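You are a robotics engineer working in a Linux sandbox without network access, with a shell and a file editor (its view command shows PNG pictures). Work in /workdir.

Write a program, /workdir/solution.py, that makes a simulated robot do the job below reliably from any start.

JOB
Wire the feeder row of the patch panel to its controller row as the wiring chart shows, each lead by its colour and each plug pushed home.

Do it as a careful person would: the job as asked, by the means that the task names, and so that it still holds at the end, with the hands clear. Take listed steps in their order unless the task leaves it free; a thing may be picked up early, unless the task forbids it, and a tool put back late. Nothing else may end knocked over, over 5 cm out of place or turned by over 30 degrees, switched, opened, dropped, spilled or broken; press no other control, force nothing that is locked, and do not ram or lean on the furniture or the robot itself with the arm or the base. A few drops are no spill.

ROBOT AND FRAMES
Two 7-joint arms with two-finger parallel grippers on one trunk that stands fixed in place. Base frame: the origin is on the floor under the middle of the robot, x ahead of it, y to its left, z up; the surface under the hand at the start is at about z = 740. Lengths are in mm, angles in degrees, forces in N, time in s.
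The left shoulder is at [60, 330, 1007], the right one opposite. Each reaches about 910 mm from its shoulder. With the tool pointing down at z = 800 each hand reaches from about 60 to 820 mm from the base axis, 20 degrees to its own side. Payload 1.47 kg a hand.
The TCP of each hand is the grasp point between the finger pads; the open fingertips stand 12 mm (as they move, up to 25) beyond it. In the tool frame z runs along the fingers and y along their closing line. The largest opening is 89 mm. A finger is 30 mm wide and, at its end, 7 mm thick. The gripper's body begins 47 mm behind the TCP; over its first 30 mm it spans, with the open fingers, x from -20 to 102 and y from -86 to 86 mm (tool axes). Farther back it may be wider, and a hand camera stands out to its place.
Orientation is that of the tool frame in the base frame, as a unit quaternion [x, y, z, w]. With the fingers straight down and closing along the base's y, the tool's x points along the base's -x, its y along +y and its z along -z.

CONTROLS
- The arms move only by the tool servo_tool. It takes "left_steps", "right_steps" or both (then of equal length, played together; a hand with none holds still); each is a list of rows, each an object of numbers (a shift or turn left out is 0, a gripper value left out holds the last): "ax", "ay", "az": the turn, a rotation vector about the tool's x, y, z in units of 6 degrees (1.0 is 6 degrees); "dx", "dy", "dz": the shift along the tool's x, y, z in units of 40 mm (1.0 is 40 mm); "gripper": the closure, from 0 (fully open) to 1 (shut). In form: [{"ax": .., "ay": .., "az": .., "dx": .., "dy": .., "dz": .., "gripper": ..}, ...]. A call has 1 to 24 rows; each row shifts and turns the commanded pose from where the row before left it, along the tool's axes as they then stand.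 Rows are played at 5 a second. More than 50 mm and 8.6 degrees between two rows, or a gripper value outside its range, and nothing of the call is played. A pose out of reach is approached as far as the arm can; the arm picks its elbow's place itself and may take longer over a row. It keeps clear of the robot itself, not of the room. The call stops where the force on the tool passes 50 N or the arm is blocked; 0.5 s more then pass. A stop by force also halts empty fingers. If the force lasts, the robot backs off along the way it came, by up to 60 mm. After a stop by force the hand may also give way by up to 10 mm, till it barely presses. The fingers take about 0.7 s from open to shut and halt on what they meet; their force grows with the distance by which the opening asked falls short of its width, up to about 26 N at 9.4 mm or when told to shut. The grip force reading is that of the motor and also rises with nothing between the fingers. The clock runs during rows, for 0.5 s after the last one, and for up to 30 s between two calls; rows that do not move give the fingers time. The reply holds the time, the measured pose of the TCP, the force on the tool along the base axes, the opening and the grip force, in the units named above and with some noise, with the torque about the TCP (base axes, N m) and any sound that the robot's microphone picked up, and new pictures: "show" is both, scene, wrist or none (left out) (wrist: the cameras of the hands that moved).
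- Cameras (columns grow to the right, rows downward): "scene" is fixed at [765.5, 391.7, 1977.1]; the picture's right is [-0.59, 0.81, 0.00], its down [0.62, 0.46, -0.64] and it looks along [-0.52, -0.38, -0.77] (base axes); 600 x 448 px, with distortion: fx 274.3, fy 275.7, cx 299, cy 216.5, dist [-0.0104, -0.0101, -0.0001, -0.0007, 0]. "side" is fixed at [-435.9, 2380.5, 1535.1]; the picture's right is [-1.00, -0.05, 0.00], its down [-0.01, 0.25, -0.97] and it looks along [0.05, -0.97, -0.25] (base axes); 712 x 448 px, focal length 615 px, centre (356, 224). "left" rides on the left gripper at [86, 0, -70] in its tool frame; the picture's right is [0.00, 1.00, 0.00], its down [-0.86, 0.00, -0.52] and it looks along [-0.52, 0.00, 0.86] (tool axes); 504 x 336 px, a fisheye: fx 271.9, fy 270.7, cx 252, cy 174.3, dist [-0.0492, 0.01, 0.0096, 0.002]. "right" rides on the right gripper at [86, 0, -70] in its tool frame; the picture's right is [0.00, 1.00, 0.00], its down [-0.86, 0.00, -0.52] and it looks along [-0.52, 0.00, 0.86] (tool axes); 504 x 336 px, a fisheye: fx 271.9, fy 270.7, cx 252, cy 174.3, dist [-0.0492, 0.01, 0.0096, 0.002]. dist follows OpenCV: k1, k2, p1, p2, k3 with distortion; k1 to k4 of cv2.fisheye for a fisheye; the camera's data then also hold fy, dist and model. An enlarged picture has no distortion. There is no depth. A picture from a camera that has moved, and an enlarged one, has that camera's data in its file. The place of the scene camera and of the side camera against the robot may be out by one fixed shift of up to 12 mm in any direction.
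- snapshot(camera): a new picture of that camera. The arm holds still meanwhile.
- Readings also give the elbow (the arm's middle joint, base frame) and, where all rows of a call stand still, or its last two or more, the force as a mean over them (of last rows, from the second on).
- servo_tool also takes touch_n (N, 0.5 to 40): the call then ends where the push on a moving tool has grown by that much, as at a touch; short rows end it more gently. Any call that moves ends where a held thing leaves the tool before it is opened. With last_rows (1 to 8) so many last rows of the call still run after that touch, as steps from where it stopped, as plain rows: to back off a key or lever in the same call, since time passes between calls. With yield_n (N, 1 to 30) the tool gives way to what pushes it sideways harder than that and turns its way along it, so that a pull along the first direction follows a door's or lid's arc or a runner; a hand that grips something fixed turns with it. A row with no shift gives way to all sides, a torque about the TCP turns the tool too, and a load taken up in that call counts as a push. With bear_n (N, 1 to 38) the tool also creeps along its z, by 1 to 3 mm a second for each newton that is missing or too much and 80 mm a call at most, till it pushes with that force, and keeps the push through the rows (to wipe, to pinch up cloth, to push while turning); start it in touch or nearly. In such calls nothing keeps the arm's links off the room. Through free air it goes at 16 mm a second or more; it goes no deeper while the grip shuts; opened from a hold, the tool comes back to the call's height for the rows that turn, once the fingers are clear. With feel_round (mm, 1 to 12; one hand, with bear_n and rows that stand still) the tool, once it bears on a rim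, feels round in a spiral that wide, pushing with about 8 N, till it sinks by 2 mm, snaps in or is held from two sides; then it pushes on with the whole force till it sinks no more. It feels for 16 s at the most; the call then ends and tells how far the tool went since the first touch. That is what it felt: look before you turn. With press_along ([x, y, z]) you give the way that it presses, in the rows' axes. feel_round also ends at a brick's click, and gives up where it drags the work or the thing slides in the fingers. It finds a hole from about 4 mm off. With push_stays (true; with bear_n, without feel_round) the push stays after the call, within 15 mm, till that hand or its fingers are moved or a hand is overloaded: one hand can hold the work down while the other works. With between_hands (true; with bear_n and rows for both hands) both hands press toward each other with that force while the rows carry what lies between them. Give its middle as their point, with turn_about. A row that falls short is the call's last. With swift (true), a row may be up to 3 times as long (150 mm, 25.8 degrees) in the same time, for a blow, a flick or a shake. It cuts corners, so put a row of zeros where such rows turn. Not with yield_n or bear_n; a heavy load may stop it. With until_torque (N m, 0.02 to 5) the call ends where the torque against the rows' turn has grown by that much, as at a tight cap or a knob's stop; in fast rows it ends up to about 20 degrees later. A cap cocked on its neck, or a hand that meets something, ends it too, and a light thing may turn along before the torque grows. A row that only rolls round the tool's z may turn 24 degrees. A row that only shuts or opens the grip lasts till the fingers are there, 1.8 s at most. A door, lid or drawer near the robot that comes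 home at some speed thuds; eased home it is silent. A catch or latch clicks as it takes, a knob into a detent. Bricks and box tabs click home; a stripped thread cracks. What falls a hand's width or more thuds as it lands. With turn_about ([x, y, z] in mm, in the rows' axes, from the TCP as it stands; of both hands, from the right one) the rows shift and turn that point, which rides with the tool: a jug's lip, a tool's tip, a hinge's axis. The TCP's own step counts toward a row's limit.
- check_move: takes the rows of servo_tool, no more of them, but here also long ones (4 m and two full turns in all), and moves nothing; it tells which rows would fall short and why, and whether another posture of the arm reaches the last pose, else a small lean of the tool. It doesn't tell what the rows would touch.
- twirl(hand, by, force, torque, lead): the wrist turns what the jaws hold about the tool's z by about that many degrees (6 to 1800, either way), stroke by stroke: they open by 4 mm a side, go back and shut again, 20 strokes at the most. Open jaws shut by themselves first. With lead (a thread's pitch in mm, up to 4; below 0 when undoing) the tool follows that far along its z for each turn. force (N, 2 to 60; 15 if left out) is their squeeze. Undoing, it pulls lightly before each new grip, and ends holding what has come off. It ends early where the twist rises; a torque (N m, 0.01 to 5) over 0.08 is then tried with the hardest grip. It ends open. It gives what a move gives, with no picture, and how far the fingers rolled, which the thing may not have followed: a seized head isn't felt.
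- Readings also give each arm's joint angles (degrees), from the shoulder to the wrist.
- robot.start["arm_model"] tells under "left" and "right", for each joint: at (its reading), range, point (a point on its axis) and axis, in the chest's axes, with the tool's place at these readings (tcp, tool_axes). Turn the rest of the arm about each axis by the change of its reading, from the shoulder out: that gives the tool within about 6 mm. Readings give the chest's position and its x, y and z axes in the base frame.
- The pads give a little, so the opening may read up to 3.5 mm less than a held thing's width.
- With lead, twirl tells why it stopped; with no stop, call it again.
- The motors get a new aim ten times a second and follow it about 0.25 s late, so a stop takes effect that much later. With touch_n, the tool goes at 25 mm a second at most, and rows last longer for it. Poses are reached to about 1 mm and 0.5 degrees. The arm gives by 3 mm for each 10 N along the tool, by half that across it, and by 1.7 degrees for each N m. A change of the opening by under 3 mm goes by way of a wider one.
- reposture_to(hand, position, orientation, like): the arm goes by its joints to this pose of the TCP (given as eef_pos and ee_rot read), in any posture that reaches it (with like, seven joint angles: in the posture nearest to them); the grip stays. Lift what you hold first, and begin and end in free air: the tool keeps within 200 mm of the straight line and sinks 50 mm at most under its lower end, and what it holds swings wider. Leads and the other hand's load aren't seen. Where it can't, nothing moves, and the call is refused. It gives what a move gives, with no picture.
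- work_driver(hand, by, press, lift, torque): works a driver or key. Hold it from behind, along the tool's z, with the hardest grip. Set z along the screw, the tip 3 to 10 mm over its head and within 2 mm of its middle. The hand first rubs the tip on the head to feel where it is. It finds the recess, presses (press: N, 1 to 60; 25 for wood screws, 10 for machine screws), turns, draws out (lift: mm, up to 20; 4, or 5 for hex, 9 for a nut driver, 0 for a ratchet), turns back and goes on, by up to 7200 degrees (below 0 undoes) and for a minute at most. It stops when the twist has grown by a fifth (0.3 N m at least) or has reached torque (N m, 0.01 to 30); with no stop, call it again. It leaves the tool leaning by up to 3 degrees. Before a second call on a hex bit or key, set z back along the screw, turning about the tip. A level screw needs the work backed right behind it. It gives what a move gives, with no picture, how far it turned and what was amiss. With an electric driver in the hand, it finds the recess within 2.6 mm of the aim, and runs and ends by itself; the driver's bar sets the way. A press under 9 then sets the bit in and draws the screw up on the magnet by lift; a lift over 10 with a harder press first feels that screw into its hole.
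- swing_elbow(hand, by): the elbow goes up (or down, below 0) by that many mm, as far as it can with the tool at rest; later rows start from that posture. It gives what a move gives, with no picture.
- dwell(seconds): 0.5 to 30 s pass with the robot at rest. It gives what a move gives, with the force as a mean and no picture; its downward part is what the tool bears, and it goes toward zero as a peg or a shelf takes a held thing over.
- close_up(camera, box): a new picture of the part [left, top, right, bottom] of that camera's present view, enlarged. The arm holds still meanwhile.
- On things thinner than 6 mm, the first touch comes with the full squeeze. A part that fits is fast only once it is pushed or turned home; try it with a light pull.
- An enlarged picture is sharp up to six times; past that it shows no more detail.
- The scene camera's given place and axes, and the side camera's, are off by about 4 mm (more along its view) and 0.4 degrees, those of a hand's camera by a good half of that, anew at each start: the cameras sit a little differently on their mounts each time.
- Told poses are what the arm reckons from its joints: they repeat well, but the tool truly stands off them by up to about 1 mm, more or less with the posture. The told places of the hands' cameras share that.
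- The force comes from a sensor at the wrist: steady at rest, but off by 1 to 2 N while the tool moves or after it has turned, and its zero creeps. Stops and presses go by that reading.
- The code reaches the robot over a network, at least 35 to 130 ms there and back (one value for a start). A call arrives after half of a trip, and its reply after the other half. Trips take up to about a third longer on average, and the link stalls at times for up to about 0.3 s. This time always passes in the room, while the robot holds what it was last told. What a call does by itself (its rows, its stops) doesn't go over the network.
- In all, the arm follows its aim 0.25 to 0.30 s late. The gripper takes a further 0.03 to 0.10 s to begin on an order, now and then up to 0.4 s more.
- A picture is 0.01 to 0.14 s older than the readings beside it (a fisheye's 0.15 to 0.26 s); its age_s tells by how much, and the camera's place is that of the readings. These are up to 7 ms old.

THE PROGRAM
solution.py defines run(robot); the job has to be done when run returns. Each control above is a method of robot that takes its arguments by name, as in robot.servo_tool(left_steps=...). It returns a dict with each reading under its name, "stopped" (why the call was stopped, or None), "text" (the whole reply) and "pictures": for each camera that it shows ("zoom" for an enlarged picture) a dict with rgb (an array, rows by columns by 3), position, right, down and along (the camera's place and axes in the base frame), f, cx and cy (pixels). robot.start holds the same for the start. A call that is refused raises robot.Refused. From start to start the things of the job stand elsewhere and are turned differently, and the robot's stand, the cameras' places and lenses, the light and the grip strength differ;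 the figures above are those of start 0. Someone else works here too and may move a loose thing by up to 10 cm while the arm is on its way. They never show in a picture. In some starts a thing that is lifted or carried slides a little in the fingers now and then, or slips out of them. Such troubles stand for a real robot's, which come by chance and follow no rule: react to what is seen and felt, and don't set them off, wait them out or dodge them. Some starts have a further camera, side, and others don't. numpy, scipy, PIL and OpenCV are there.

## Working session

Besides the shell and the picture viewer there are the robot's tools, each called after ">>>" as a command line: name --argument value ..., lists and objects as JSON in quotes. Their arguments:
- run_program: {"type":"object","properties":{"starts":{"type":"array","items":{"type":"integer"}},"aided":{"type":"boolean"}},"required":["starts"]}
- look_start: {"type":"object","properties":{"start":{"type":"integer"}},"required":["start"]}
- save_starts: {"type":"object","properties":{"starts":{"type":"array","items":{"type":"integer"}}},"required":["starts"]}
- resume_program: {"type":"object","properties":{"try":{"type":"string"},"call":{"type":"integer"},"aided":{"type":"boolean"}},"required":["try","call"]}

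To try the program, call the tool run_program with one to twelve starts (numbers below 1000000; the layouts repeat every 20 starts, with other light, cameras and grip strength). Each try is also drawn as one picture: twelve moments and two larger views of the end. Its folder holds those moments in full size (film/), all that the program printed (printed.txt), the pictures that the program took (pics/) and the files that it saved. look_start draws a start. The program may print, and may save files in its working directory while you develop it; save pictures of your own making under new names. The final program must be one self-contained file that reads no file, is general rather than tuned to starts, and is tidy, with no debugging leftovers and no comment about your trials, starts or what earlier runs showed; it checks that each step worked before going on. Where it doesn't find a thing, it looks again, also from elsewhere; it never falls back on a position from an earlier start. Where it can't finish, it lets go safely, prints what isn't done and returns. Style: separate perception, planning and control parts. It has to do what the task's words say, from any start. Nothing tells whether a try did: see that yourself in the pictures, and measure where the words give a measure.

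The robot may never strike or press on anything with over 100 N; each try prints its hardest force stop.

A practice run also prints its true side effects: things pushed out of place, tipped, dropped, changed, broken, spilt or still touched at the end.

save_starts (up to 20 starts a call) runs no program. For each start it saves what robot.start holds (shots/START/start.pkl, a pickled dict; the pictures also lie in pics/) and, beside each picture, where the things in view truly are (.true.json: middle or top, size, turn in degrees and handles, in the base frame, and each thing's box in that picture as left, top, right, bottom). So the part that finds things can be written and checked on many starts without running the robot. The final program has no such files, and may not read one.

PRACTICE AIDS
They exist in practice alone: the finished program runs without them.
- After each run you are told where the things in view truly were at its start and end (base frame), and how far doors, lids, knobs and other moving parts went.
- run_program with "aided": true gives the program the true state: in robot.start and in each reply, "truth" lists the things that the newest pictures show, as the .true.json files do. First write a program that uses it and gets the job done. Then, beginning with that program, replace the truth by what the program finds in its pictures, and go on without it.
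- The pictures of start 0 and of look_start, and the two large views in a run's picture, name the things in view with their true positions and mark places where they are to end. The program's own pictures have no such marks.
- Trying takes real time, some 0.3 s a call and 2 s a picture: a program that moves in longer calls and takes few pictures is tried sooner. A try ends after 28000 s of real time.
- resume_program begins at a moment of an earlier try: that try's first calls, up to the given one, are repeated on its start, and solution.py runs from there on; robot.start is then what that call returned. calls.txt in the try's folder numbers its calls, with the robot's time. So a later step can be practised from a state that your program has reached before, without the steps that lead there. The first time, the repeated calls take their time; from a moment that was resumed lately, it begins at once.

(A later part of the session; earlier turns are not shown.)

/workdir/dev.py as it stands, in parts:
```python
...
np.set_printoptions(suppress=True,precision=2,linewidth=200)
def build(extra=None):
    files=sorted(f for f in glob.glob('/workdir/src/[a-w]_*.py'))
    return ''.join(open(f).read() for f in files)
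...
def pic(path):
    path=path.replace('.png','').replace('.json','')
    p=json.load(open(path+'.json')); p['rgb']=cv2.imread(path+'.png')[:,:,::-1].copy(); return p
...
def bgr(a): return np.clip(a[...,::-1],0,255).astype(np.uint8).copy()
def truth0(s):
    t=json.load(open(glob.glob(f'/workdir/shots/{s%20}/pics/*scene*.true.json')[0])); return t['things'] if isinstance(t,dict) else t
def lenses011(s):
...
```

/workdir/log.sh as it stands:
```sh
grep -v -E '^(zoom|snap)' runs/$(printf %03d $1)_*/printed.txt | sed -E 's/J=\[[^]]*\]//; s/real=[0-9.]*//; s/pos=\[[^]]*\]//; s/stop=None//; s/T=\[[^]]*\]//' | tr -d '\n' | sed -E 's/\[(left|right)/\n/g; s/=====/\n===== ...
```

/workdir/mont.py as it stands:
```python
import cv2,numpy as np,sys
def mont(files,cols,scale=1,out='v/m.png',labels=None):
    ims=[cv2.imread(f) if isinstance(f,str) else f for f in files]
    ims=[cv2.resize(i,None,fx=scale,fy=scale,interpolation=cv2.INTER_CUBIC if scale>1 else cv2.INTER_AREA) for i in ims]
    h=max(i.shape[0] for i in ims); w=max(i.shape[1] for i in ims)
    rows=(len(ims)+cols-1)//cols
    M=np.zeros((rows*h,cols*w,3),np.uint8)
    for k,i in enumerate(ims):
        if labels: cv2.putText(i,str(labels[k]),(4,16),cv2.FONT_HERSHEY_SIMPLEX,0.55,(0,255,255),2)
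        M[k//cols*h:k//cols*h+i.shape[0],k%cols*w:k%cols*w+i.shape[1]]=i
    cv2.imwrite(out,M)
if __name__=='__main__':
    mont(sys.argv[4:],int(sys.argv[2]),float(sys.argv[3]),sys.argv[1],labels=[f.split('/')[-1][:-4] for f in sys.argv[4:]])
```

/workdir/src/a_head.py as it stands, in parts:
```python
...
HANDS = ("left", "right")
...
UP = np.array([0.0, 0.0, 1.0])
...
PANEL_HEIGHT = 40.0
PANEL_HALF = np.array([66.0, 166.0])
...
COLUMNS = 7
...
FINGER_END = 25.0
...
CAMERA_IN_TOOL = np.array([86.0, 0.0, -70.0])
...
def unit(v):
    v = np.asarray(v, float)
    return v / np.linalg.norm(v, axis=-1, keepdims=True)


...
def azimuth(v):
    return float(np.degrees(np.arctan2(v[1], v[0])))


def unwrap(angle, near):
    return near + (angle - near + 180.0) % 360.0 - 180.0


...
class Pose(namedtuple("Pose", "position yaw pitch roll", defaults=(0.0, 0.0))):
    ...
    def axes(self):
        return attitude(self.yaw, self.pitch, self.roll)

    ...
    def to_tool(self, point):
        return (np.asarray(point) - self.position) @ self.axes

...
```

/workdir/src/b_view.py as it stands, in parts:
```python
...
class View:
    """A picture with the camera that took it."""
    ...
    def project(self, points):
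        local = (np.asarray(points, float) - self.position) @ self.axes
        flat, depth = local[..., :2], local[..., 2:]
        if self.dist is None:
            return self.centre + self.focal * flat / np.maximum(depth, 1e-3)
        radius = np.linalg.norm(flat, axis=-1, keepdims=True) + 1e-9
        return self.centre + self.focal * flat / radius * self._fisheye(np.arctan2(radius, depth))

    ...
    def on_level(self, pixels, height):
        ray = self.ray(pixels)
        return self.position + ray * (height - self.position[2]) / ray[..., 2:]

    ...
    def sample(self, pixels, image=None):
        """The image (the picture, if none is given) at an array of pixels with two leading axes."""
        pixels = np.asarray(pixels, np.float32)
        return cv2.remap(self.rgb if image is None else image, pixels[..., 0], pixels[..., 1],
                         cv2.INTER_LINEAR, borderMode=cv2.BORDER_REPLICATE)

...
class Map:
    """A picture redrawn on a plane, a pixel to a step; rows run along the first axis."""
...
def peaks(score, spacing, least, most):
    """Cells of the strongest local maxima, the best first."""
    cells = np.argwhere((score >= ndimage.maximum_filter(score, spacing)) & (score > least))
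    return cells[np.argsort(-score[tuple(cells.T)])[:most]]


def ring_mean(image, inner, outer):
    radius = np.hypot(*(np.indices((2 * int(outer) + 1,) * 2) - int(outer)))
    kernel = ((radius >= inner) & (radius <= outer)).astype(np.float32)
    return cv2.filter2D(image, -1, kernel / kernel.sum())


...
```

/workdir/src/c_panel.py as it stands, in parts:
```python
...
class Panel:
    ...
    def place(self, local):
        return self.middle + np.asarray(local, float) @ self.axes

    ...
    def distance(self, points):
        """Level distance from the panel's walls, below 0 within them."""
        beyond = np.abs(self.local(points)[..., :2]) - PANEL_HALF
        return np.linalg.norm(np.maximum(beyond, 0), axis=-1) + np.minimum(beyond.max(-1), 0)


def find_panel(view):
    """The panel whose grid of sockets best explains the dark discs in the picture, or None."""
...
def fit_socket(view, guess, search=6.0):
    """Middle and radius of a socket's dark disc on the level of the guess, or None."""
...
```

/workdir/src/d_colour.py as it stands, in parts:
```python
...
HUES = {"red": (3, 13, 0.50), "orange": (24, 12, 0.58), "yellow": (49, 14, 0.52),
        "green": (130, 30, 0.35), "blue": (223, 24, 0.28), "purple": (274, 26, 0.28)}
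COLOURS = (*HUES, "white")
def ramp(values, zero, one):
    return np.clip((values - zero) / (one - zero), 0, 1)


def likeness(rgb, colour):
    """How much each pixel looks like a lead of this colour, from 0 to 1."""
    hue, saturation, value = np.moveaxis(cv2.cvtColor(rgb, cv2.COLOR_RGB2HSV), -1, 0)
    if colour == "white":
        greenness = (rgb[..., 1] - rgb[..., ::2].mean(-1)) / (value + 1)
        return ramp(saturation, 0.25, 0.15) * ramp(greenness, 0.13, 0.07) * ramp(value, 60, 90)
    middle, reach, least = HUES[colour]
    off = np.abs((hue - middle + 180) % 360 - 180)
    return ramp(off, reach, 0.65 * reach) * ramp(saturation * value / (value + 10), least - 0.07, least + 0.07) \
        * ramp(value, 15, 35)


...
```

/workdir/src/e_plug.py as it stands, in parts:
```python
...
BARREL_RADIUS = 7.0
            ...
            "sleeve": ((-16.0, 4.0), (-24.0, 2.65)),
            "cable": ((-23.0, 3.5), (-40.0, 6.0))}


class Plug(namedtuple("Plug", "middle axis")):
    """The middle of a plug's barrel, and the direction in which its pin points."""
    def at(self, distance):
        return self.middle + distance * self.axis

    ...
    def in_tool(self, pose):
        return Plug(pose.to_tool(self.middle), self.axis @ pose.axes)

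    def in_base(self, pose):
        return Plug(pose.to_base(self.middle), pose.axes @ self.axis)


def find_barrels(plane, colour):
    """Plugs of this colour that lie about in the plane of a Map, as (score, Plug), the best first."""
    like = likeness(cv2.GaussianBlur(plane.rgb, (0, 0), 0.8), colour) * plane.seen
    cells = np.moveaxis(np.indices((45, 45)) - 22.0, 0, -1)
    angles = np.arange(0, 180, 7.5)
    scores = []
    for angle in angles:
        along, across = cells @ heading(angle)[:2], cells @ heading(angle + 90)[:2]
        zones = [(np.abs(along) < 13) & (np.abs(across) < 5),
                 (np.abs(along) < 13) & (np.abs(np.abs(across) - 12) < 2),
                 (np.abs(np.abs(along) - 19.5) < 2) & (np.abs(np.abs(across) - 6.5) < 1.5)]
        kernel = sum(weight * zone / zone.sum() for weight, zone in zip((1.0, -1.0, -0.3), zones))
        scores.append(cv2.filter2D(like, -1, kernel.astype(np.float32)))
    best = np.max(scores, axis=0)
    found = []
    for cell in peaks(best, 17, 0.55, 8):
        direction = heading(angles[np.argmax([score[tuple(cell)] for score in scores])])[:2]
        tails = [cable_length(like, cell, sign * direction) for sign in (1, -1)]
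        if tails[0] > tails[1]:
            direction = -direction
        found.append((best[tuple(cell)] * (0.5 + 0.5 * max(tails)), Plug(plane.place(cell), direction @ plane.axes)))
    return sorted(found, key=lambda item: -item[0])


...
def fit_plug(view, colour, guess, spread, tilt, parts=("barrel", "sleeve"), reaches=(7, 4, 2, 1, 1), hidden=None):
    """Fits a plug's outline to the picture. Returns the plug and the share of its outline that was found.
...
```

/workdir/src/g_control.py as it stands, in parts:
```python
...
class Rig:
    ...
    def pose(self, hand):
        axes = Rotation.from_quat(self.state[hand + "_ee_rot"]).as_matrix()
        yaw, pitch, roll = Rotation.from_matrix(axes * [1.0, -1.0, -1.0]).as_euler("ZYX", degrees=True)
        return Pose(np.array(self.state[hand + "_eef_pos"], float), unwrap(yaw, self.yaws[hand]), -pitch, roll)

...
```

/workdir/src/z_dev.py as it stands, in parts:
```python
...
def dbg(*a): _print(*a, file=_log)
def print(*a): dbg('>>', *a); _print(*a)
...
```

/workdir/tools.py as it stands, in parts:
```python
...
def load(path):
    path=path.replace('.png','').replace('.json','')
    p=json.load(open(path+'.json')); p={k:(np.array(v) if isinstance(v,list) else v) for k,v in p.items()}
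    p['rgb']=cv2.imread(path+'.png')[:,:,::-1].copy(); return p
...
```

```bash
cd /workdir; for r in 005 006; do echo == $r; grep -v -E '^(zoom|snap)' runs/${r}_start0/printed.txt | sed -E 's/J=\[[^]]*\]//; s/real=[0-9.]*//; s/T=\[[^]]*\]//; s/stop=None//' | grep -v "ref at" | grep -v "joints allow" | tail -32 | cut -c1-210; done; sed -n '/^def run/,$p' runs/006_start0/solution.py | tail -25
```

```text
== 005
[left n=2 t=36.4 ] pos=[369.5, 233.6, 828.9] F=[-1.5, 0.2, 0.6]  op=14.0 g=25.8  
[left n=1 t=37.2 ] pos=[369.3, 233.6, 827.8] F=[-1.4, 0.2, 0.4]  op=14.0 g=25.8  
[left n=1 t=38.1 ] pos=[369.7, 233.6, 826.1] F=[-1.2, 0.3, 1.1]  op=14.0 g=26.3  
[left n=1 t=39.0 ] pos=[369.9, 233.4, 825.9] F=[-2.3, 0.7, 6.1]  op=14.0 g=26.0  
[left n=2 t=40.0 ] pos=[370.2, 233.5, 825.6] F=[-3.2, 0.5, 13.9]  op=14.0 g=25.5  
[left n=2 t=41.0 ] pos=[370.3, 233.2, 825.7] F=[-3.7, 1.9, 20.0]  op=14.0 g=25.7  
[left n=3 t=42.3 ] pos=[370.7, 233.2, 825.9] F=[-4.8, 1.5, 8.5]  op=14.0 g=26.2  
===== 1.5 0
[left n=1 t=43.2 ] pos=[375.0, 234.1, 829.4] F=[-1.5, 0.0, 0.2]  op=14.0 g=26.0  
[left n=2 t=44.2 ] pos=[375.3, 233.6, 826.2] F=[-1.7, 0.2, 0.1]  op=14.0 g=25.6  
[left n=1 t=45.0 ] pos=[375.8, 233.8, 826.1] F=[-2.5, 0.8, 3.3]  op=14.0 g=25.6  
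[left n=1 t=45.9 ] pos=[375.9, 233.9, 825.9] F=[-3.0, 0.8, 6.0]  op=14.0 g=25.7  
[left n=1 t=46.8 ] pos=[376.2, 233.7, 825.8] F=[-4.6, 1.0, 11.7]  op=14.0 g=25.4  
[left n=2 t=47.9 ] pos=[376.4, 233.7, 825.7] F=[-5.8, 0.3, 19.7]  op=14.0 g=26.0  
[left n=3 t=49.2 ] pos=[375.6, 234.1, 826.1] F=[0.2, -1.1, 4.1]  op=14.0 g=25.9  
===== 0 -1
[left n=1 t=50.0 ] pos=[370.3, 235.2, 829.4] F=[-1.6, 0.0, 0.5]  op=14.0 g=26.2  
[left n=2 t=51.1 ] pos=[369.7, 234.6, 827.2] F=[-1.7, 0.2, 0.5]  op=14.0 g=25.6  
[left n=1 t=51.9 ] pos=[370.2, 234.8, 826.2] F=[-1.2, 0.4, 1.3]  op=14.0 g=26.2  
[left n=1 t=52.7 ] pos=[370.3, 234.6, 826.1] F=[-2.6, 0.8, 6.2]  op=14.0 g=26.0  
[left n=1 t=53.6 ] pos=[370.6, 234.4, 825.9] F=[-3.7, 1.0, 11.8]  op=14.0 g=26.0  
[left n=2 t=54.7 ] pos=[371.4, 234.3, 825.7] F=[-4.7, 0.7, 19.9]  op=14.0 g=25.8  
[left n=3 t=56.0 ] pos=[371.5, 234.4, 826.1] F=[-3.0, 1.8, 4.8]  op=14.0 g=25.6  
===== -0.5 0
[left n=1 t=56.8 ] pos=[372.6, 233.9, 830.6] F=[-1.8, 0.2, 0.2]  op=14.0 g=25.8  
[left n=2 t=57.9 ] pos=[372.7, 234.0, 827.4] F=[-1.5, 0.1, 0.1]  op=14.0 g=25.8  
[left n=1 t=58.7 ] pos=[372.8, 234.1, 826.1] F=[-1.3, 0.0, 1.7]  op=14.0 g=26.1  
[left n=1 t=59.5 ] pos=[373.1, 234.0, 825.9] F=[-2.2, 0.5, 5.7]  op=14.0 g=25.8  
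[left n=1 t=60.4 ] pos=[373.1, 233.7, 825.8] F=[-2.1, 1.8, 8.8]  op=14.0 g=26.5  
[left n=2 t=61.5 ] pos=[373.3, 233.6, 825.5] F=[-3.4, 1.5, 17.2]  op=14.0 g=25.5  
[left n=5 t=63.1 ] pos=[375.7, 231.9, 822.4] F=[-1.4, -1.0, 27.4]  op=13.6 g=25.9  
[left n=4 t=64.6 ] pos=[371.6, 235.7, 822.6] F=[3.1, -1.7, 3.4]  op=13.6 g=25.1  
== 006
===== feel
[left n=1 t=80.2 ] pos=[376.0, 236.5, 831.6] F=[-1.6, 0.0, 0.3]  op=14.0 g=26.3  
     tip [359.02 246.29 782.9 ]
[left n=1 t=81.0 ] pos=[375.8, 236.6, 831.5] F=[-1.4, 0.1, 0.3]  op=14.0 g=26.1  
     tip [358.82 246.39 782.8 ]
[left n=5 t=94.3 ] pos=[374.0, 235.4, 813.4] F=[-1.8, -0.3, -0.1]  op=14.0 g=26.1  stop=stopped in row 5 (left hand): it sank and bears again, or is held from two sides; the commanded pose is now the measured o
     ['the left tool went since the first touch: [-0.4, -0.5, -6.7]', 'heard: snap', 'stopped in row 5 (left hand): it sank and bears again, or is held from two sides; the commanded pose is now the measured one
[356.95 245.33 764.75]
time: 94.3
left_eef_pos: [374.0, 235.4, 813.4]
left_ee_rot: [0.932, -0.252, -0.252, -0.068]
left_wrist_force: [-1.8, -0.3, -0.1]
left_mean force: [-1.71, 0.63, 7.0]
left_ft_torque: [0.02, -0.17, -0.03]
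left_opening: 14.0
left_grasp_force: 26.1
left_joint angles: [-12.5, 13.7, 33.4, 129.7, -12.4, 69.7, -0.7]
left_elbow: [175.8, 326.1, 1281.0]
right_eef_pos: [329.7, -329.5, 1050.1]
right_ee_rot: [0.707, 0.708, 0.001, -0.001]
right_wrist_force: [-0.4, -1.0, -0.2]
right_mean force: [-0.43, -0.85, -0.03]
right_ft_torque: [0.17, -0.09, -0.01]
right_opening: 88.8
right_grasp_force: 0.0
right_joint angles: [15.9, -42.7, -11.0, 138.4, -7.3, 83.8, -81.6]
right_elbow: [-92.0, -384.0, 1257.0]
the left tool went since the first touch: [-0.4, -0.5, -6.7]
chest position: [0.2, -0.0, 1006.9]
chest axes: [[1.0, 0.0, -0.0001], [0.0, 1.0, 0.0], [0.0001, 0.0, 1.0]]
heard: snap
stopped in row 5 (left hand): it sank and bears again, or is held from two sides; the commanded pose is now the measured one
def run(robot):
    g=Rig(robot)
    for dx,dy in ((0,1.1),(0,0.7),(0,0.0)):
        print('=====',dx,dy)
        hover(g,[356.6+dx,245.9+dy,783])
        tot=0
        for i in range(14):
            t=shift(g,[0,0,-2]); tot+=2
            if g.last['left_wrist_force'][2]>13 or g.last['stopped']: break
            if i==1: g.zoom('left',[207,130,297,220])
        g.zoom('left',[207,130,297,220])
        for i in range(0,tot,4): shift(g,[0,0,4],2)
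    print('===== feel')
    hover(g,[358.6,245.9,783])
    p,R=g.pose('left')
    g.play('left',[{}]*5,bear_n=14,feel_round=4,press_along=list(R.T@[0,0,-1]))
    p,R=g.pose('left'); print(p+R@tip)
    g.zoom('left',[207,130,297,220])
    print(g.last['text'])
```

```bash
cd /workdir; python3 - <<'P'
from dev import *
ims=[]
for n,h in (('005_left','left'),('053_right','right')):
    v=View(pic('runs/009_start0/pics/'+n)); v.rgb=255*(v.rgb/255)**0.5
    # tool frame from camera axes
    A=v.axes@np.linalg.inv(np.array([[0,1,0],[-0.857,0,-0.515],[-0.515,0,0.857]]).T); o=v.position-A@CAMERA_IN_TOOL
    if h=='left': o=o-v.axes[:,2]*-7
    M=Map(v,o+A@[15,0,-10],(45,70),0.2,(-A[:,2],A[:,1])); im=bgr(M.rgb)
    for z in range(-50,36,10): cv2.line(im,(0,int((35-z)*5)),(700,int((35-z)*5)),(0,255,255) if z==0 else (0,120,120),1)
    for y in range(-70,71,10): cv2.line(im,(int((y+70)*5),0),(int((y+70)*5),450),(0,255,255) if y==0 else (0,120,120),1)
    ims.append(im)
mont(ims,2,1,'v/a.png')
for s in range(20):
    d=pickle.load(open(f'shots/{s}/start.pkl','rb'))
    ps=[p for h in HANDS for p in [find_panel(View(d['pictures'][h]))] if p]
    print(s,ps[0].middle[:2].round() if ps else None,end='; ')
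P
```

```text
0 [323. 110.]; 1 [475. -92.]; 2 [422. -92.]; 3 [373.  57.]; 4 [425.  10.]; 5 [324. 108.]; 6 [426.   6.]; 7 [426.  56.]; 8 [330. 112.]; 9 [324.  55.]; 10 [420.   5.]; 11 [425.   8.]; 12 [329. -37.]; 13 [375. -87.]; 14 [376.   7.]; 15 [472.  57.]; 16 [378. -41.]; 17 [320.  58.]; 18 [371.   6.]; 19 [322. -84.]; 
```

View /workdir/v/a.png

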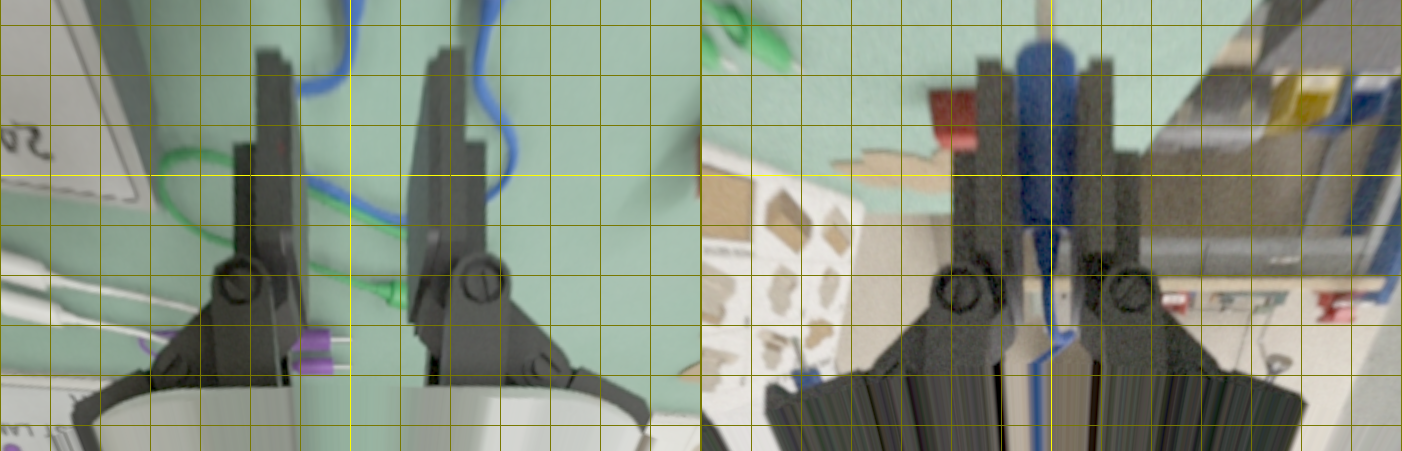

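```bash
cd /workdir; cat > src/e_sight.py <<'E'


def find_lying(view, colour, panel, chart):
    """The plugs of this colour that lie on the table or the panel, as (score, Plug)."""
    found = []
    for height, half in ((panel.table, (300, 520)), (panel.top, PANEL_HALF)):
        on_table = height < panel.top
        plane = Map(view, panel.place((100 * on_table, 0, height - panel.top + BARREL_RADIUS)), half)
        ground = ring_mean(likeness(plane.rgb, "table"), 12, 28)
        for score, plug in find_barrels(plane, colour):
            cell = tuple(np.round(plug.middle - plane.origin)[:2].astype(int))
            if on_table and (panel.distance(plug.middle) < 0 or chart.clearance(plug.middle) < 0 or ground[cell] < 0.25):
                continue
            if score > 0.55:
                found.append((score, plug))
    return found


def clutter(view, plug, colour):
    """How much of other things lies across a plug, or where the fingers come down beside it."""
    across = unit(np.cross(UP, plug.axis))
    plane = Map(view, plug.middle, (17, 20), 1.0, (plug.axis, across))
    along, aside = np.abs(np.indices(plane.seen.shape) - np.array([17, 20])[:, None, None])
    others = np.max([likeness(plane.rgb, other) for other in COLOURS if other != colour], axis=0)
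    beside = np.maximum(others, likeness(plane.rgb, colour))[aside > 10].mean()
    return beside + 3 * others[(aside < 7) & (along < 14)].mean() * (colour != "white" or 1)


def refine_lying(view, colour, plug):
    """A closer fit of a lying plug, whichever way it points, with the share of its outline found."""
    across = unit(np.cross(UP, plug.axis))
    fits = [fit_plug(view, colour, Plug(plug.middle, sign * plug.axis), np.diag([8.0, 8.0, 1.5]),
                     [0.3 * UP, 0.08 * across], reaches=(5, 3, 2, 1)) for sign in (1, -1)]
    return max(fits, key=lambda fit: fit[1])


def find_hanging(view, colour, expected):
    """The plug that hangs about the expected place, or None."""
    ahead = unit(expected - view.position)
    aside = unit(np.cross(ahead, UP))
    plane = Map(view, expected, (90, 90), 1.0, (aside, np.cross(aside, ahead)))
    fits = []
    for _, candidate in find_barrels(plane, colour, 0.35)[:4]:
        plug, support = refine_hanging(view, colour, Plug(candidate.middle, -UP), 30.0, (7, 7, 4, 2, 1, 1))
        if support > 0.55 and plug.axis[2] < -0.8 and np.linalg.norm(plug.middle - expected) < 90:
            fits.append((support, plug))
    return max(fits, key=lambda fit: fit[0])[1] if fits else None


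def refine_hanging(view, colour, plug, spread=10.0, reaches=(7, 4, 2, 1)):
    plug, _ = fit_plug(view, colour, plug, spread * np.eye(3), 0.2 * plug.across, reaches=reaches)
    return fit_plug(view, colour, plug, 3 * np.eye(3), 0.1 * plug.across, ALL_PARTS, (1.5, 1))


def refine_held(view, colour, plug, pose):
    """Where a plug, given in the tool's frame, now sits between the pads, and the share of its outline found."""
    def hidden(points):
        local = pose.to_tool(points)
        return (local[:, 2] < FINGER_END) & (np.abs(local[:, 1]) > BARREL_RADIUS - 1.5)

    x, y, z = pose.axes.T
    rough, _ = fit_plug(view, colour, plug.in_base(pose), [3 * x, 0.7 * y, 3 * z], [0.1 * y, 0.01 * x],
                        reaches=(6, 3, 1.5), hidden=hidden)
    fine, support = fit_plug(view, colour, rough, [2 * x, 0.7 * y, 2 * z], [0.1 * y, 0.02 * x], ALL_PARTS,
                             (2.5, 1.5, 1, 0.7), hidden)
    return fine.in_tool(pose), support


def locate_socket(view, socket):
    """The socket's middle as this picture places it, or its known place if something covers it."""
    disc = fit_socket(view, socket)
    if disc is None:
        return socket
    ray = unit(disc[0] - view.position)
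    return view.position + ray * (ray @ (socket - view.position))


# --------------------------------------------------------------------------------------
# Perception: the chart
# --------------------------------------------------------------------------------------

class Chart(namedtuple("Chart", "wiring foot")):
    """The feeder and controller column of each colour, and the two ends of the chart's foot, left first."""

    def clearance(self, points):
        """How far in front of the chart's foot the points are."""
        return (np.asarray(points) - self.foot[0]) @ np.cross(unit(self.foot[1] - self.foot[0]), UP)


def find_sheet(view, panel):
    """Pixels of the corners of the sheet behind the panel, clockwise from its top left, or None."""
    upward = unit(np.array([0.57, 0, 0.82]) @ panel.axes)
    plane = Map(view, panel.place((300, 0, -PANEL_HEIGHT)) + 120 * upward, (230, 330), 1.0, (-upward, -panel.axes[1]))
    smooth = cv2.GaussianBlur(plane.rgb, (0, 0), 1.0)
    darkest = smooth.min(-1)
    paper = plane.seen & (darkest > 0.62 * np.percentile(darkest[130:330, 200:460], 70)) \
        & (darkest > 0.8 * smooth[..., 1]) & (darkest > 0.72 * smooth.max(-1))
    paper = ndimage.binary_opening(paper, iterations=3)
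    labels, count = ndimage.label(ndimage.binary_closing(paper, iterations=7))
    if count == 0:
        return None
    sheet = labels == 1 + np.argmax(np.bincount(labels[130:330, 200:460].ravel(), minlength=count + 1)[1:])
    cells = np.argwhere(sheet)
    corners = cells[[np.argmax(cells @ way) for way in ((-1, -1), (-1, 1), (1, 1), (1, -1))]]
    return view.project(plane.place(corners)) if sheet.sum() > 40000 else None


def read_chart(view, panel):
    """The chart, or None if it does not read as one lead to each socket."""
    corners = find_sheet(view, panel)
    if corners is None:
        return None
    width, height = 400, 280
    warp = cv2.getPerspectiveTransform(np.float32([(0, 0), (width, 0), (width, height), (0, height)]),
                                       np.float32((view.ray(corners) @ view.axes / (view.ray(corners) @ view.axes)[:, 2:])[:, :2]))
    flat = cv2.perspectiveTransform(np.moveaxis(np.indices((height, width))[::-1], 0, -1).astype(np.float32), warp)
    sheet = view.sample(view.project(view.position + np.dstack([flat, np.ones((height, width))]) @ view.axes.T))
    ends = {}
    for colour in HUES:
        cells = np.argwhere(ring_mean(likeness(sheet, colour), 0, 4)[8:-8, 8:-8] > 0.7) + 8
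        if len(cells) < 50:
            return None
        ends[colour] = [cells[np.abs(cells[:, 0] - end) < 5].mean(0) for end in (cells[:, 0].max(), cells[:, 0].min())]
    dots = np.array(list(ends.values()))
    pitch = np.median(np.diff(np.sort(dots[..., 1], axis=0), axis=0))
    exact = (dots[..., 1] - width / 2) / pitch + (COLUMNS - 1) / 2
    columns = np.round(exact).astype(int)
    spare = [set(range(COLUMNS)) - set(row) for row in columns.T]
    dbg('chart', exact.T, np.ptp(dots[..., 0], axis=0))
    if np.abs(exact - columns).max() > 0.35 or np.ptp(dots[..., 0], axis=0).max() > 20 or any(len(s) != 1 for s in spare):
        return None
    wiring = {colour: tuple(map(int, pair)) for colour, pair in zip(ends, columns)}
    wiring["white"] = tuple(s.pop() for s in spare)
    return Chart(wiring, view.on_level(corners[[3, 2]], panel.table))
E
python3 - <<'P'
f='/workdir/src/e_plug.py'; s=open(f).read()
s=s.replace('def find_barrels(plane, colour):','def find_barrels(plane, colour, least=0.5):').replace('peaks(best, 17, 0.55, 8)','peaks(best, 17, least, 12)')
s=s.replace('''            "cable": ((-23.0, 3.5), (-40.0, 6.0))}
''','''            "cable": ((-23.0, 3.5), (-40.0, 6.0))}
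ALL_PARTS = ("pin", "barrel", "sleeve")
''')
s=s.replace("""    for cell in peaks(best, 17, least, 12):
""","""    for cell in peaks(best, 17, least, 24):
        if any(np.linalg.norm(plane.place(cell) - plug.middle) < 12 for _, plug in found):
            continue
""")
open(f,'w').write(s)
f='/workdir/src/d_colour.py'; s=open(f).read()
s=s.replace('''    middle, reach, least = HUES[colour]
''','''    if colour == "table":
        return ramp(np.abs(hue - 135), 50, 35) * ramp(saturation, 0.08, 0.14) * ramp(saturation, 0.48, 0.38)
    middle, reach, least = HUES[colour]
''').replace("looks like a lead of this colour, from","looks like a lead of this colour, or like the table, from")
open(f,'w').write(s)
f='/workdir/src/e_sight.py'; s=open(f).read()
s=s.replace(' * (colour != "white" or 1)','')
open(f,'w').write(s)
f='/workdir/dev.py'; s=open(f).read()
s=s.replace("def build(","def dbg(*a): print(*a)\ndef build(")
open(f,'w').write(s)
P
cat > t_lying.py <<'P'
from dev import *
import time
for s in (1,5,6,8,12,13,15,19):
    panel,L,vs=lenses011(s); ch=Chart({},np.array([panel.place((290,200,-40)),panel.place((290,-200,-40))]))
    T=[t for t in truth0(s) if 'plug' in t['name']]
    out=[]; t0=time.time()
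    for c in COLOURS:
        for k in (0,1,7):
            for sc,p in find_lying(vs[k],c,panel,ch):
                tt=[t for t in T if t['name'].startswith(c)]
                if tt:
                    t=min(tt,key=lambda t:np.linalg.norm(np.array(t['centre'])-p.middle)); e=np.linalg.norm(np.array(t['centre'])-p.at(3))
                    da=abs(unwrap(azimuth(p.axis),t['yaw']+90)-t['yaw']-90)
                    out.append(f"{c[0]}{sc:.2f}"+(f"[!{e:.0f},{da:.0f},{panel.local(p.middle).round()}]" if e>5 or da>15 else ''))
                else: out.append(f"{c[0]}{sc:.2f}{panel.local(p.middle)[:2].round()}{azimuth(p.axis):.0f}")
    print(s,round(time.time()-t0,1),' '.join(out))
P
python3 t_lying.py
```

```text
1 19.9 r0.79[!11,3,[ 121. -197.  -33.]] r1.00 r0.99 r1.00 r0.77 o1.00[  21. -216.]-165 o1.00[  31. -254.]-165 y0.99 y0.98 y0.97 g1.00 g1.00 g0.58[!40,2,[167. 256. -33.]] g0.57[!42,1,[203. 274. -33.]] g0.92 g0.88 g0.68[!50,179,[203. 271. -33.]] g0.61[!48,6,[169. 248. -33.]] g0.95 g0.92 g0.59[!122,178,[201. 188. -33.]] g0.56[!43,6,[167. 253. -33.]] b1.00 b1.00 b0.94 b0.70 p1.00[218. 205.]82 p1.00[266. 203.]82 p1.00[217. 208.]90 p1.00[218. 209.]82 p1.00[266. 206.]82 w0.99 w0.98 w0.66[!220,154,[-88. -78. -33.]] w0.64[!213,154,[-88. -40. -33.]] w0.63[!209,146,[-86. -22. -33.]] w0.59[!215,154,[-88. -58. -33.]] w0.58[!270,26,[ -88. -180.  -33.]] w0.58[!212,146,[-86.  15. -33.]] w0.57[!234,154,[ -88. -120.  -33.]] w1.00 w1.00 w0.62[!230,64,[ -40. -180.  -33.]] w0.59[!262,18,[ -88. -168.  -33.]] w0.59[!465,139,[ -21. -461.  -33.]] w0.59[!260,116,[ -76. -179.  -33.]] w0.58[!527,26,[ -20. -520.  -33.]] w0.58[!314,4,[-136.  165.  -33.]] w0.57[!250,26,[ -89. -145.  -33.]] w0.56[!380,146,[  60. -394.  -33.]] w1.00 w1.00 w0.68[!379,131,[ 156. -394.  -33.]]
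5 20.5 r0.98 r0.65 r1.00 r0.95 r0.82[!612,140,[-57. 399. -33.]] o0.61[  56. -238.]-150 o0.55[  75. -272.]-142 o0.97[  73. -273.]-150 o0.92[  50. -240.]-150 o0.93[  71. -274.]-150 o0.69[ 117. -228.]112 y0.97 y0.66 y0.58[!258,55,[ -79. -415.  -33.]] y1.00 y1.00 y0.98 y0.97 g0.99 g0.99 g0.92 g0.92 g0.89[!12,7,[169. 183. -33.]] g0.56[!138,157,[211.  70. -33.]] g0.90 b0.99 b0.97 b0.89[!2,16,[-15. 250. -33.]] b0.84[!4,16,[  4. 285. -33.]] p0.91[262. 221.]98 p0.89[222. 217.]98 p0.98[222. 216.]98 p0.96[262. 221.]98 p0.99[222. 217.]98 p0.88[262. 222.]98 w0.99 w0.99 w0.81[!508,49,[  50. -478.  -33.]] w0.70[!292,109,[ -66. -195.  -33.]] w0.63[!267,124,[-89. 175. -33.]] w0.62[!504,131,[ -22. -464.  -33.]] w0.62[!243,34,[-99. -67. -33.]] w0.61[!232,56,[-50. 176. -33.]] w0.60[!250,124,[-67. 176. -33.]] w0.58[!516,4,[-135.  471.  -33.]] w0.56[!51,168,[102.  63. -33.]] w1.00 w1.00[!5,4,[154.  50. -33.]] w0.74[!395,19,[-134.  323.  -33.]] w0.59[!546,56,[  53. -520.  -33.]] w1.00 w1.00 w0.82[!415,132,[ 159. -393.  -33.]]
6 20.2 r0.88 r0.76 r1.00 r1.00 r0.57[!667,177,[-58. 408. -33.]] r1.00 r0.92 o0.93[ -51. -294.]158 o0.83[ -66. -333.]165 y0.78 y0.72[!13,3,[ 234. -229.  -33.]] y0.72[!15,3,[ 268. -249.  -33.]] y1.00 y0.81 y0.97 y0.94 g1.00 g0.99 g0.61[!100,178,[156. 110. -33.]] g0.94 g0.94 g0.59[!114,178,[161.  96. -33.]] g0.56[!40,0,[176. 173. -33.]] g0.95 b1.00 b1.00 p1.00[213. 213.]98 p1.00[253. 215.]98 p0.98[254. 217.]90 p0.95[214. 214.]90 p1.00[253. 216.]90 p1.00[212. 214.]98 w0.99 w0.98 w0.59[!240,160,[ -90. -120.  -33.]] w0.58[!238,117,[  2. 187. -33.]] w0.57[!280,56,[-81. 167. -33.]] w0.57[!269,27,[ -92. -168.  -33.]] w0.56[!224,153,[-91. -65. -33.]] w0.55[!264,63,[-57. 168. -33.]] w1.00 w1.00 w0.61[!298,57,[-135.  129.  -33.]] w0.58[!134,45,[218.  88. -33.]] w1.00 w1.00 w0.55[!365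,75,[ 173. -395.  -33.]]
8 19.2 r0.82 r0.62 r1.00 r0.78 r0.99 r0.98 r0.75[!683,129,[  8. 378. -33.]] r0.66[!679,51,[ 30. 379. -33.]] o0.58[ -15. -263.]180 o0.57[ -16. -302.]180 o0.68[ -16. -303.]180 y0.97 y0.95 y0.58[!256,156,[ -11. -404.  -33.]] y0.56[!291,164,[ -74. -406.  -33.]] y0.99[!5,6,[ 106. -164.  -33.]] y0.92 y0.55[!298,69,[ -80. -404.  -33.]] g0.98 g0.96 g0.59[!61,176,[134. 125. -33.]] g0.59[!48,176,[135. 138. -33.]] g0.96 g0.95 g0.61 b1.00 b1.00 b0.93 b0.85[!16,4,[ 87. 220. -33.]] b0.56[!63,176,[128. 217. -33.]] p1.00[212. 293.]98 p0.99[173. 290.]98 p0.99[172. 293.]98 p0.99[212. 296.]98 w1.00 w0.99 w0.90[!552,25,[  49. -475.  -33.]] w0.87[!456,169,[290. 515. -33.]] w0.87[!433,169,[290. 492. -33.]] w0.77[!366,85,[ -88. -195.  -33.]] w0.63[!296,10,[-100.  -58.  -33.]] w0.62[!556,155,[ -23. -464.  -33.]] w0.62[!250,80,[-56. 176. -33.]] w0.61[!476,155,[  53. -403.  -33.]] w0.60[!108,178,[150. 164. -33.]] w0.57[!129,170,[151. 186. -33.]] w0.57[!497,20,[-132.  460.  -33.]] w0.56[!285,100,[-88. 176. -33.]] w0.99 w0.98 w0.94[!143,176,[225. 209. -33.]] w0.90[!174,176,[218. 240. -33.]] w0.69[!90,169,[197. 155. -33.]] w0.69[!131,176,[187. 195. -33.]] w0.67[!395,12,[-133.  319.  -33.]] w0.65[!171,176,[179. 235. -33.]] w0.62[!103,178,[151. 160. -33.]] w0.61[!98,132,[225. 163. -33.]] w0.89 w0.80[!452,108,[ 157. -391.  -33.]] w0.72[!9,178,[169.  67. -33.]]
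12 19.9 r0.70 r0.69 r1.00 r0.87 r1.00 r0.99 r0.74[!655,105,[ 34. 383. -33.]] r0.72[!654,90,[ 14. 379. -33.]] o0.60[ -36. -248.]-135 o0.60[ -11. -279.]45 o0.73[ -11. -279.]-142 o0.61[ -37. -249.]-142 y0.90 y0.89[!6,0,[ 259. -225.  -33.]] y0.65[!342,172,[ -71. -405.  -33.]] y0.61[!364,0,[ -80. -422.  -33.]] y1.00 y1.00 y0.99 y0.98 g0.99 g0.95 g0.68[!44,1,[137. 166. -33.]] g0.60[!70,8,[185. 164. -33.]] g0.59[!108,179,[165. 116. -33.]] g0.57[!133,151,[207. 110. -33.]] g0.96 g0.94 g0.97 g0.72 g0.57[!67,179,[179. 171. -33.]] g0.57[!79,179,[185. 160. -33.]] b1.00 b1.00 b0.93 b0.56 p1.00[161. 309.]98 p0.99[200. 311.]98 p0.90[159. 311.]98 p0.87[200. 311.]98 p0.99[160. 312.]98 p0.99[200. 314.]98 w1.00 w0.99 w1.00 w1.00 w0.72[!571,3,[-135.  473.  -33.]] w0.59[!320,132,[-96. 195. -33.]] w1.00 w1.00 w0.70[!351,102,[ 165. -393.  -33.]] w0.78[!137,12,[  66. -166.    7.]]
13 20.0 r0.87 r0.85 r1.00 r0.99 o0.68[ -47. -237.]-150 y1.00 y1.00 y0.97 y0.95 g0.99 g0.98 g0.60[!43,1,[166. 178. -33.]] g0.58[!44,1,[129. 166. -33.]] g0.57[!93,172,[180. 136. -33.]] g0.96 g0.96 g0.58[!94,179,[179. 135. -33.]] g0.56[!45,1,[129. 165. -33.]] g0.96 g0.66 g0.62[!48,179,[166. 179. -33.]] b0.99 b0.98 b0.94 b0.93 p1.00[271. 242.]98 p1.00[271. 243.]98 p0.99[271. 244.]98 w0.98 w0.97 w0.74[!310,32,[-137.  246.  -33.]] w0.66[!499,148,[-138.  493.  -33.]] w0.63[!291,148,[ -96. -131.  -33.]] w0.62[!322,148,[ -97. -174.  -33.]] w0.58[!268,163,[-137.  -18.  -33.]] w0.57[!329,32,[-137.  278.  -33.]] w0.56[!256,148,[-96. -75. -33.]] w0.78[!212,50,[-62. 166.   7.]] w1.00 w1.00 w0.71[!311,54,[-136.  251.  -33.]] w0.70[!224,80,[-65. 192. -33.]] w0.64[!276,148,[-137.  -40.  -33.]] w0.60[!327,148,[-137. -138.  -33.]] w0.60[!537,152,[ -22. -462.  -33.]] w0.57[!351,148,[-137. -176.  -33.]] w0.57[!458,148,[-138.  445.  -33.]]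 w0.56[!340,148,[-137.  290.  -33.]] w0.55[!293,148,[-138.  -77.  -33.]] w1.00 w0.78 w0.61[!445,110,[ 175. -394.  -33.]]
15 19.7 r0.89 r0.76 r0.97 r0.84 o0.55[ -23. -245.]172 o0.71[ -31. -283.]172 o0.68[ -23. -244.]172 y0.66 y0.55[!6,1,[ 225. -324.  -33.]] y1.00 y0.66 y0.96 y0.92 g0.99 g0.99 g0.56[!53,4,[141. 207. -33.]] g0.95[!6,4,[126. 267. -33.]] g0.92[!6,4,[162. 250. -33.]] g0.97 g0.95 b1.00 b1.00 b0.79[!13,5,[ 55. 275. -33.]] b0.59[!6,5,[ 34. 311. -33.]] p1.00[212. 158.]98 p0.94[213. 160.]98 p0.91[252. 164.]98 p1.00[212. 160.]98 p1.00[252. 163.]98 w1.00 w0.94 w0.91[!470,168,[290. 520. -33.]] w0.58[!89,177,[227. 144. -33.]] w0.57[!69,177,[225. 124. -33.]] w0.57[!457,42,[-135.  410.  -33.]] w0.97 w0.89 w0.84[!88,12,[289. 106. -33.]] w0.71[!130,140,[210. 190. -33.]] w0.63[!65,177,[224. 120. -33.]] w0.57[!599,78,[  61. -520.  -33.]] w0.57[!118,176,[238. 171. -33.]] w0.57[!48,177,[182. 112. -33.]] w0.56[!312,42,[-136.   22.  -33.]] w0.95 w0.94 w0.72[!455,86,[ 162. -393.  -33.]] w0.56[!89,177,[227. 144. -33.]]
19 19.5 r0.63 r0.61[!5,6,[ 159. -219.  -33.]] r1.00 r0.99 r0.94 r0.83 o0.75[  16. -266.]165 y1.00 y1.00 y0.99 y0.97 g1.00 g1.00 g0.56[!40,4,[158. 209. -33.]] g0.98 g0.97 g0.98 g0.98 g0.58[!44,176,[158. 211. -33.]] g0.57[!45,176,[118. 213. -33.]] b0.97 b0.96 b0.93 b0.92 p1.00[245. 131.]82 p0.95[206. 138.]82 p1.00[246. 130.]82 p0.98[207. 138.]82 p1.00[245. 133.]82 p0.94[208. 138.]82 w0.97 w0.96 w0.90[!594,178,[290. 517. -33.]] w0.90[!581,178,[290. 504. -33.]] w0.74[!272,178,[-101. -131.  -33.]] w0.66[!288,2,[-100. -178.  -33.]] w0.61[!265,178,[-101.  -77.  -33.]] w0.60[!265,178,[-101.  -56.  -33.]] w1.00 w1.00 w0.63[!411,20,[  51. -458.  -33.]] w0.57[!656,163,[-129.  518.  -33.]] w0.66[!206,178,[ 66. 108.   7.]] w1.00 w1.00 w0.74[!328,70,[ 185. -394.  -33.]] w0.68[!323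,88,[ 164. -389.  -33.]]
```

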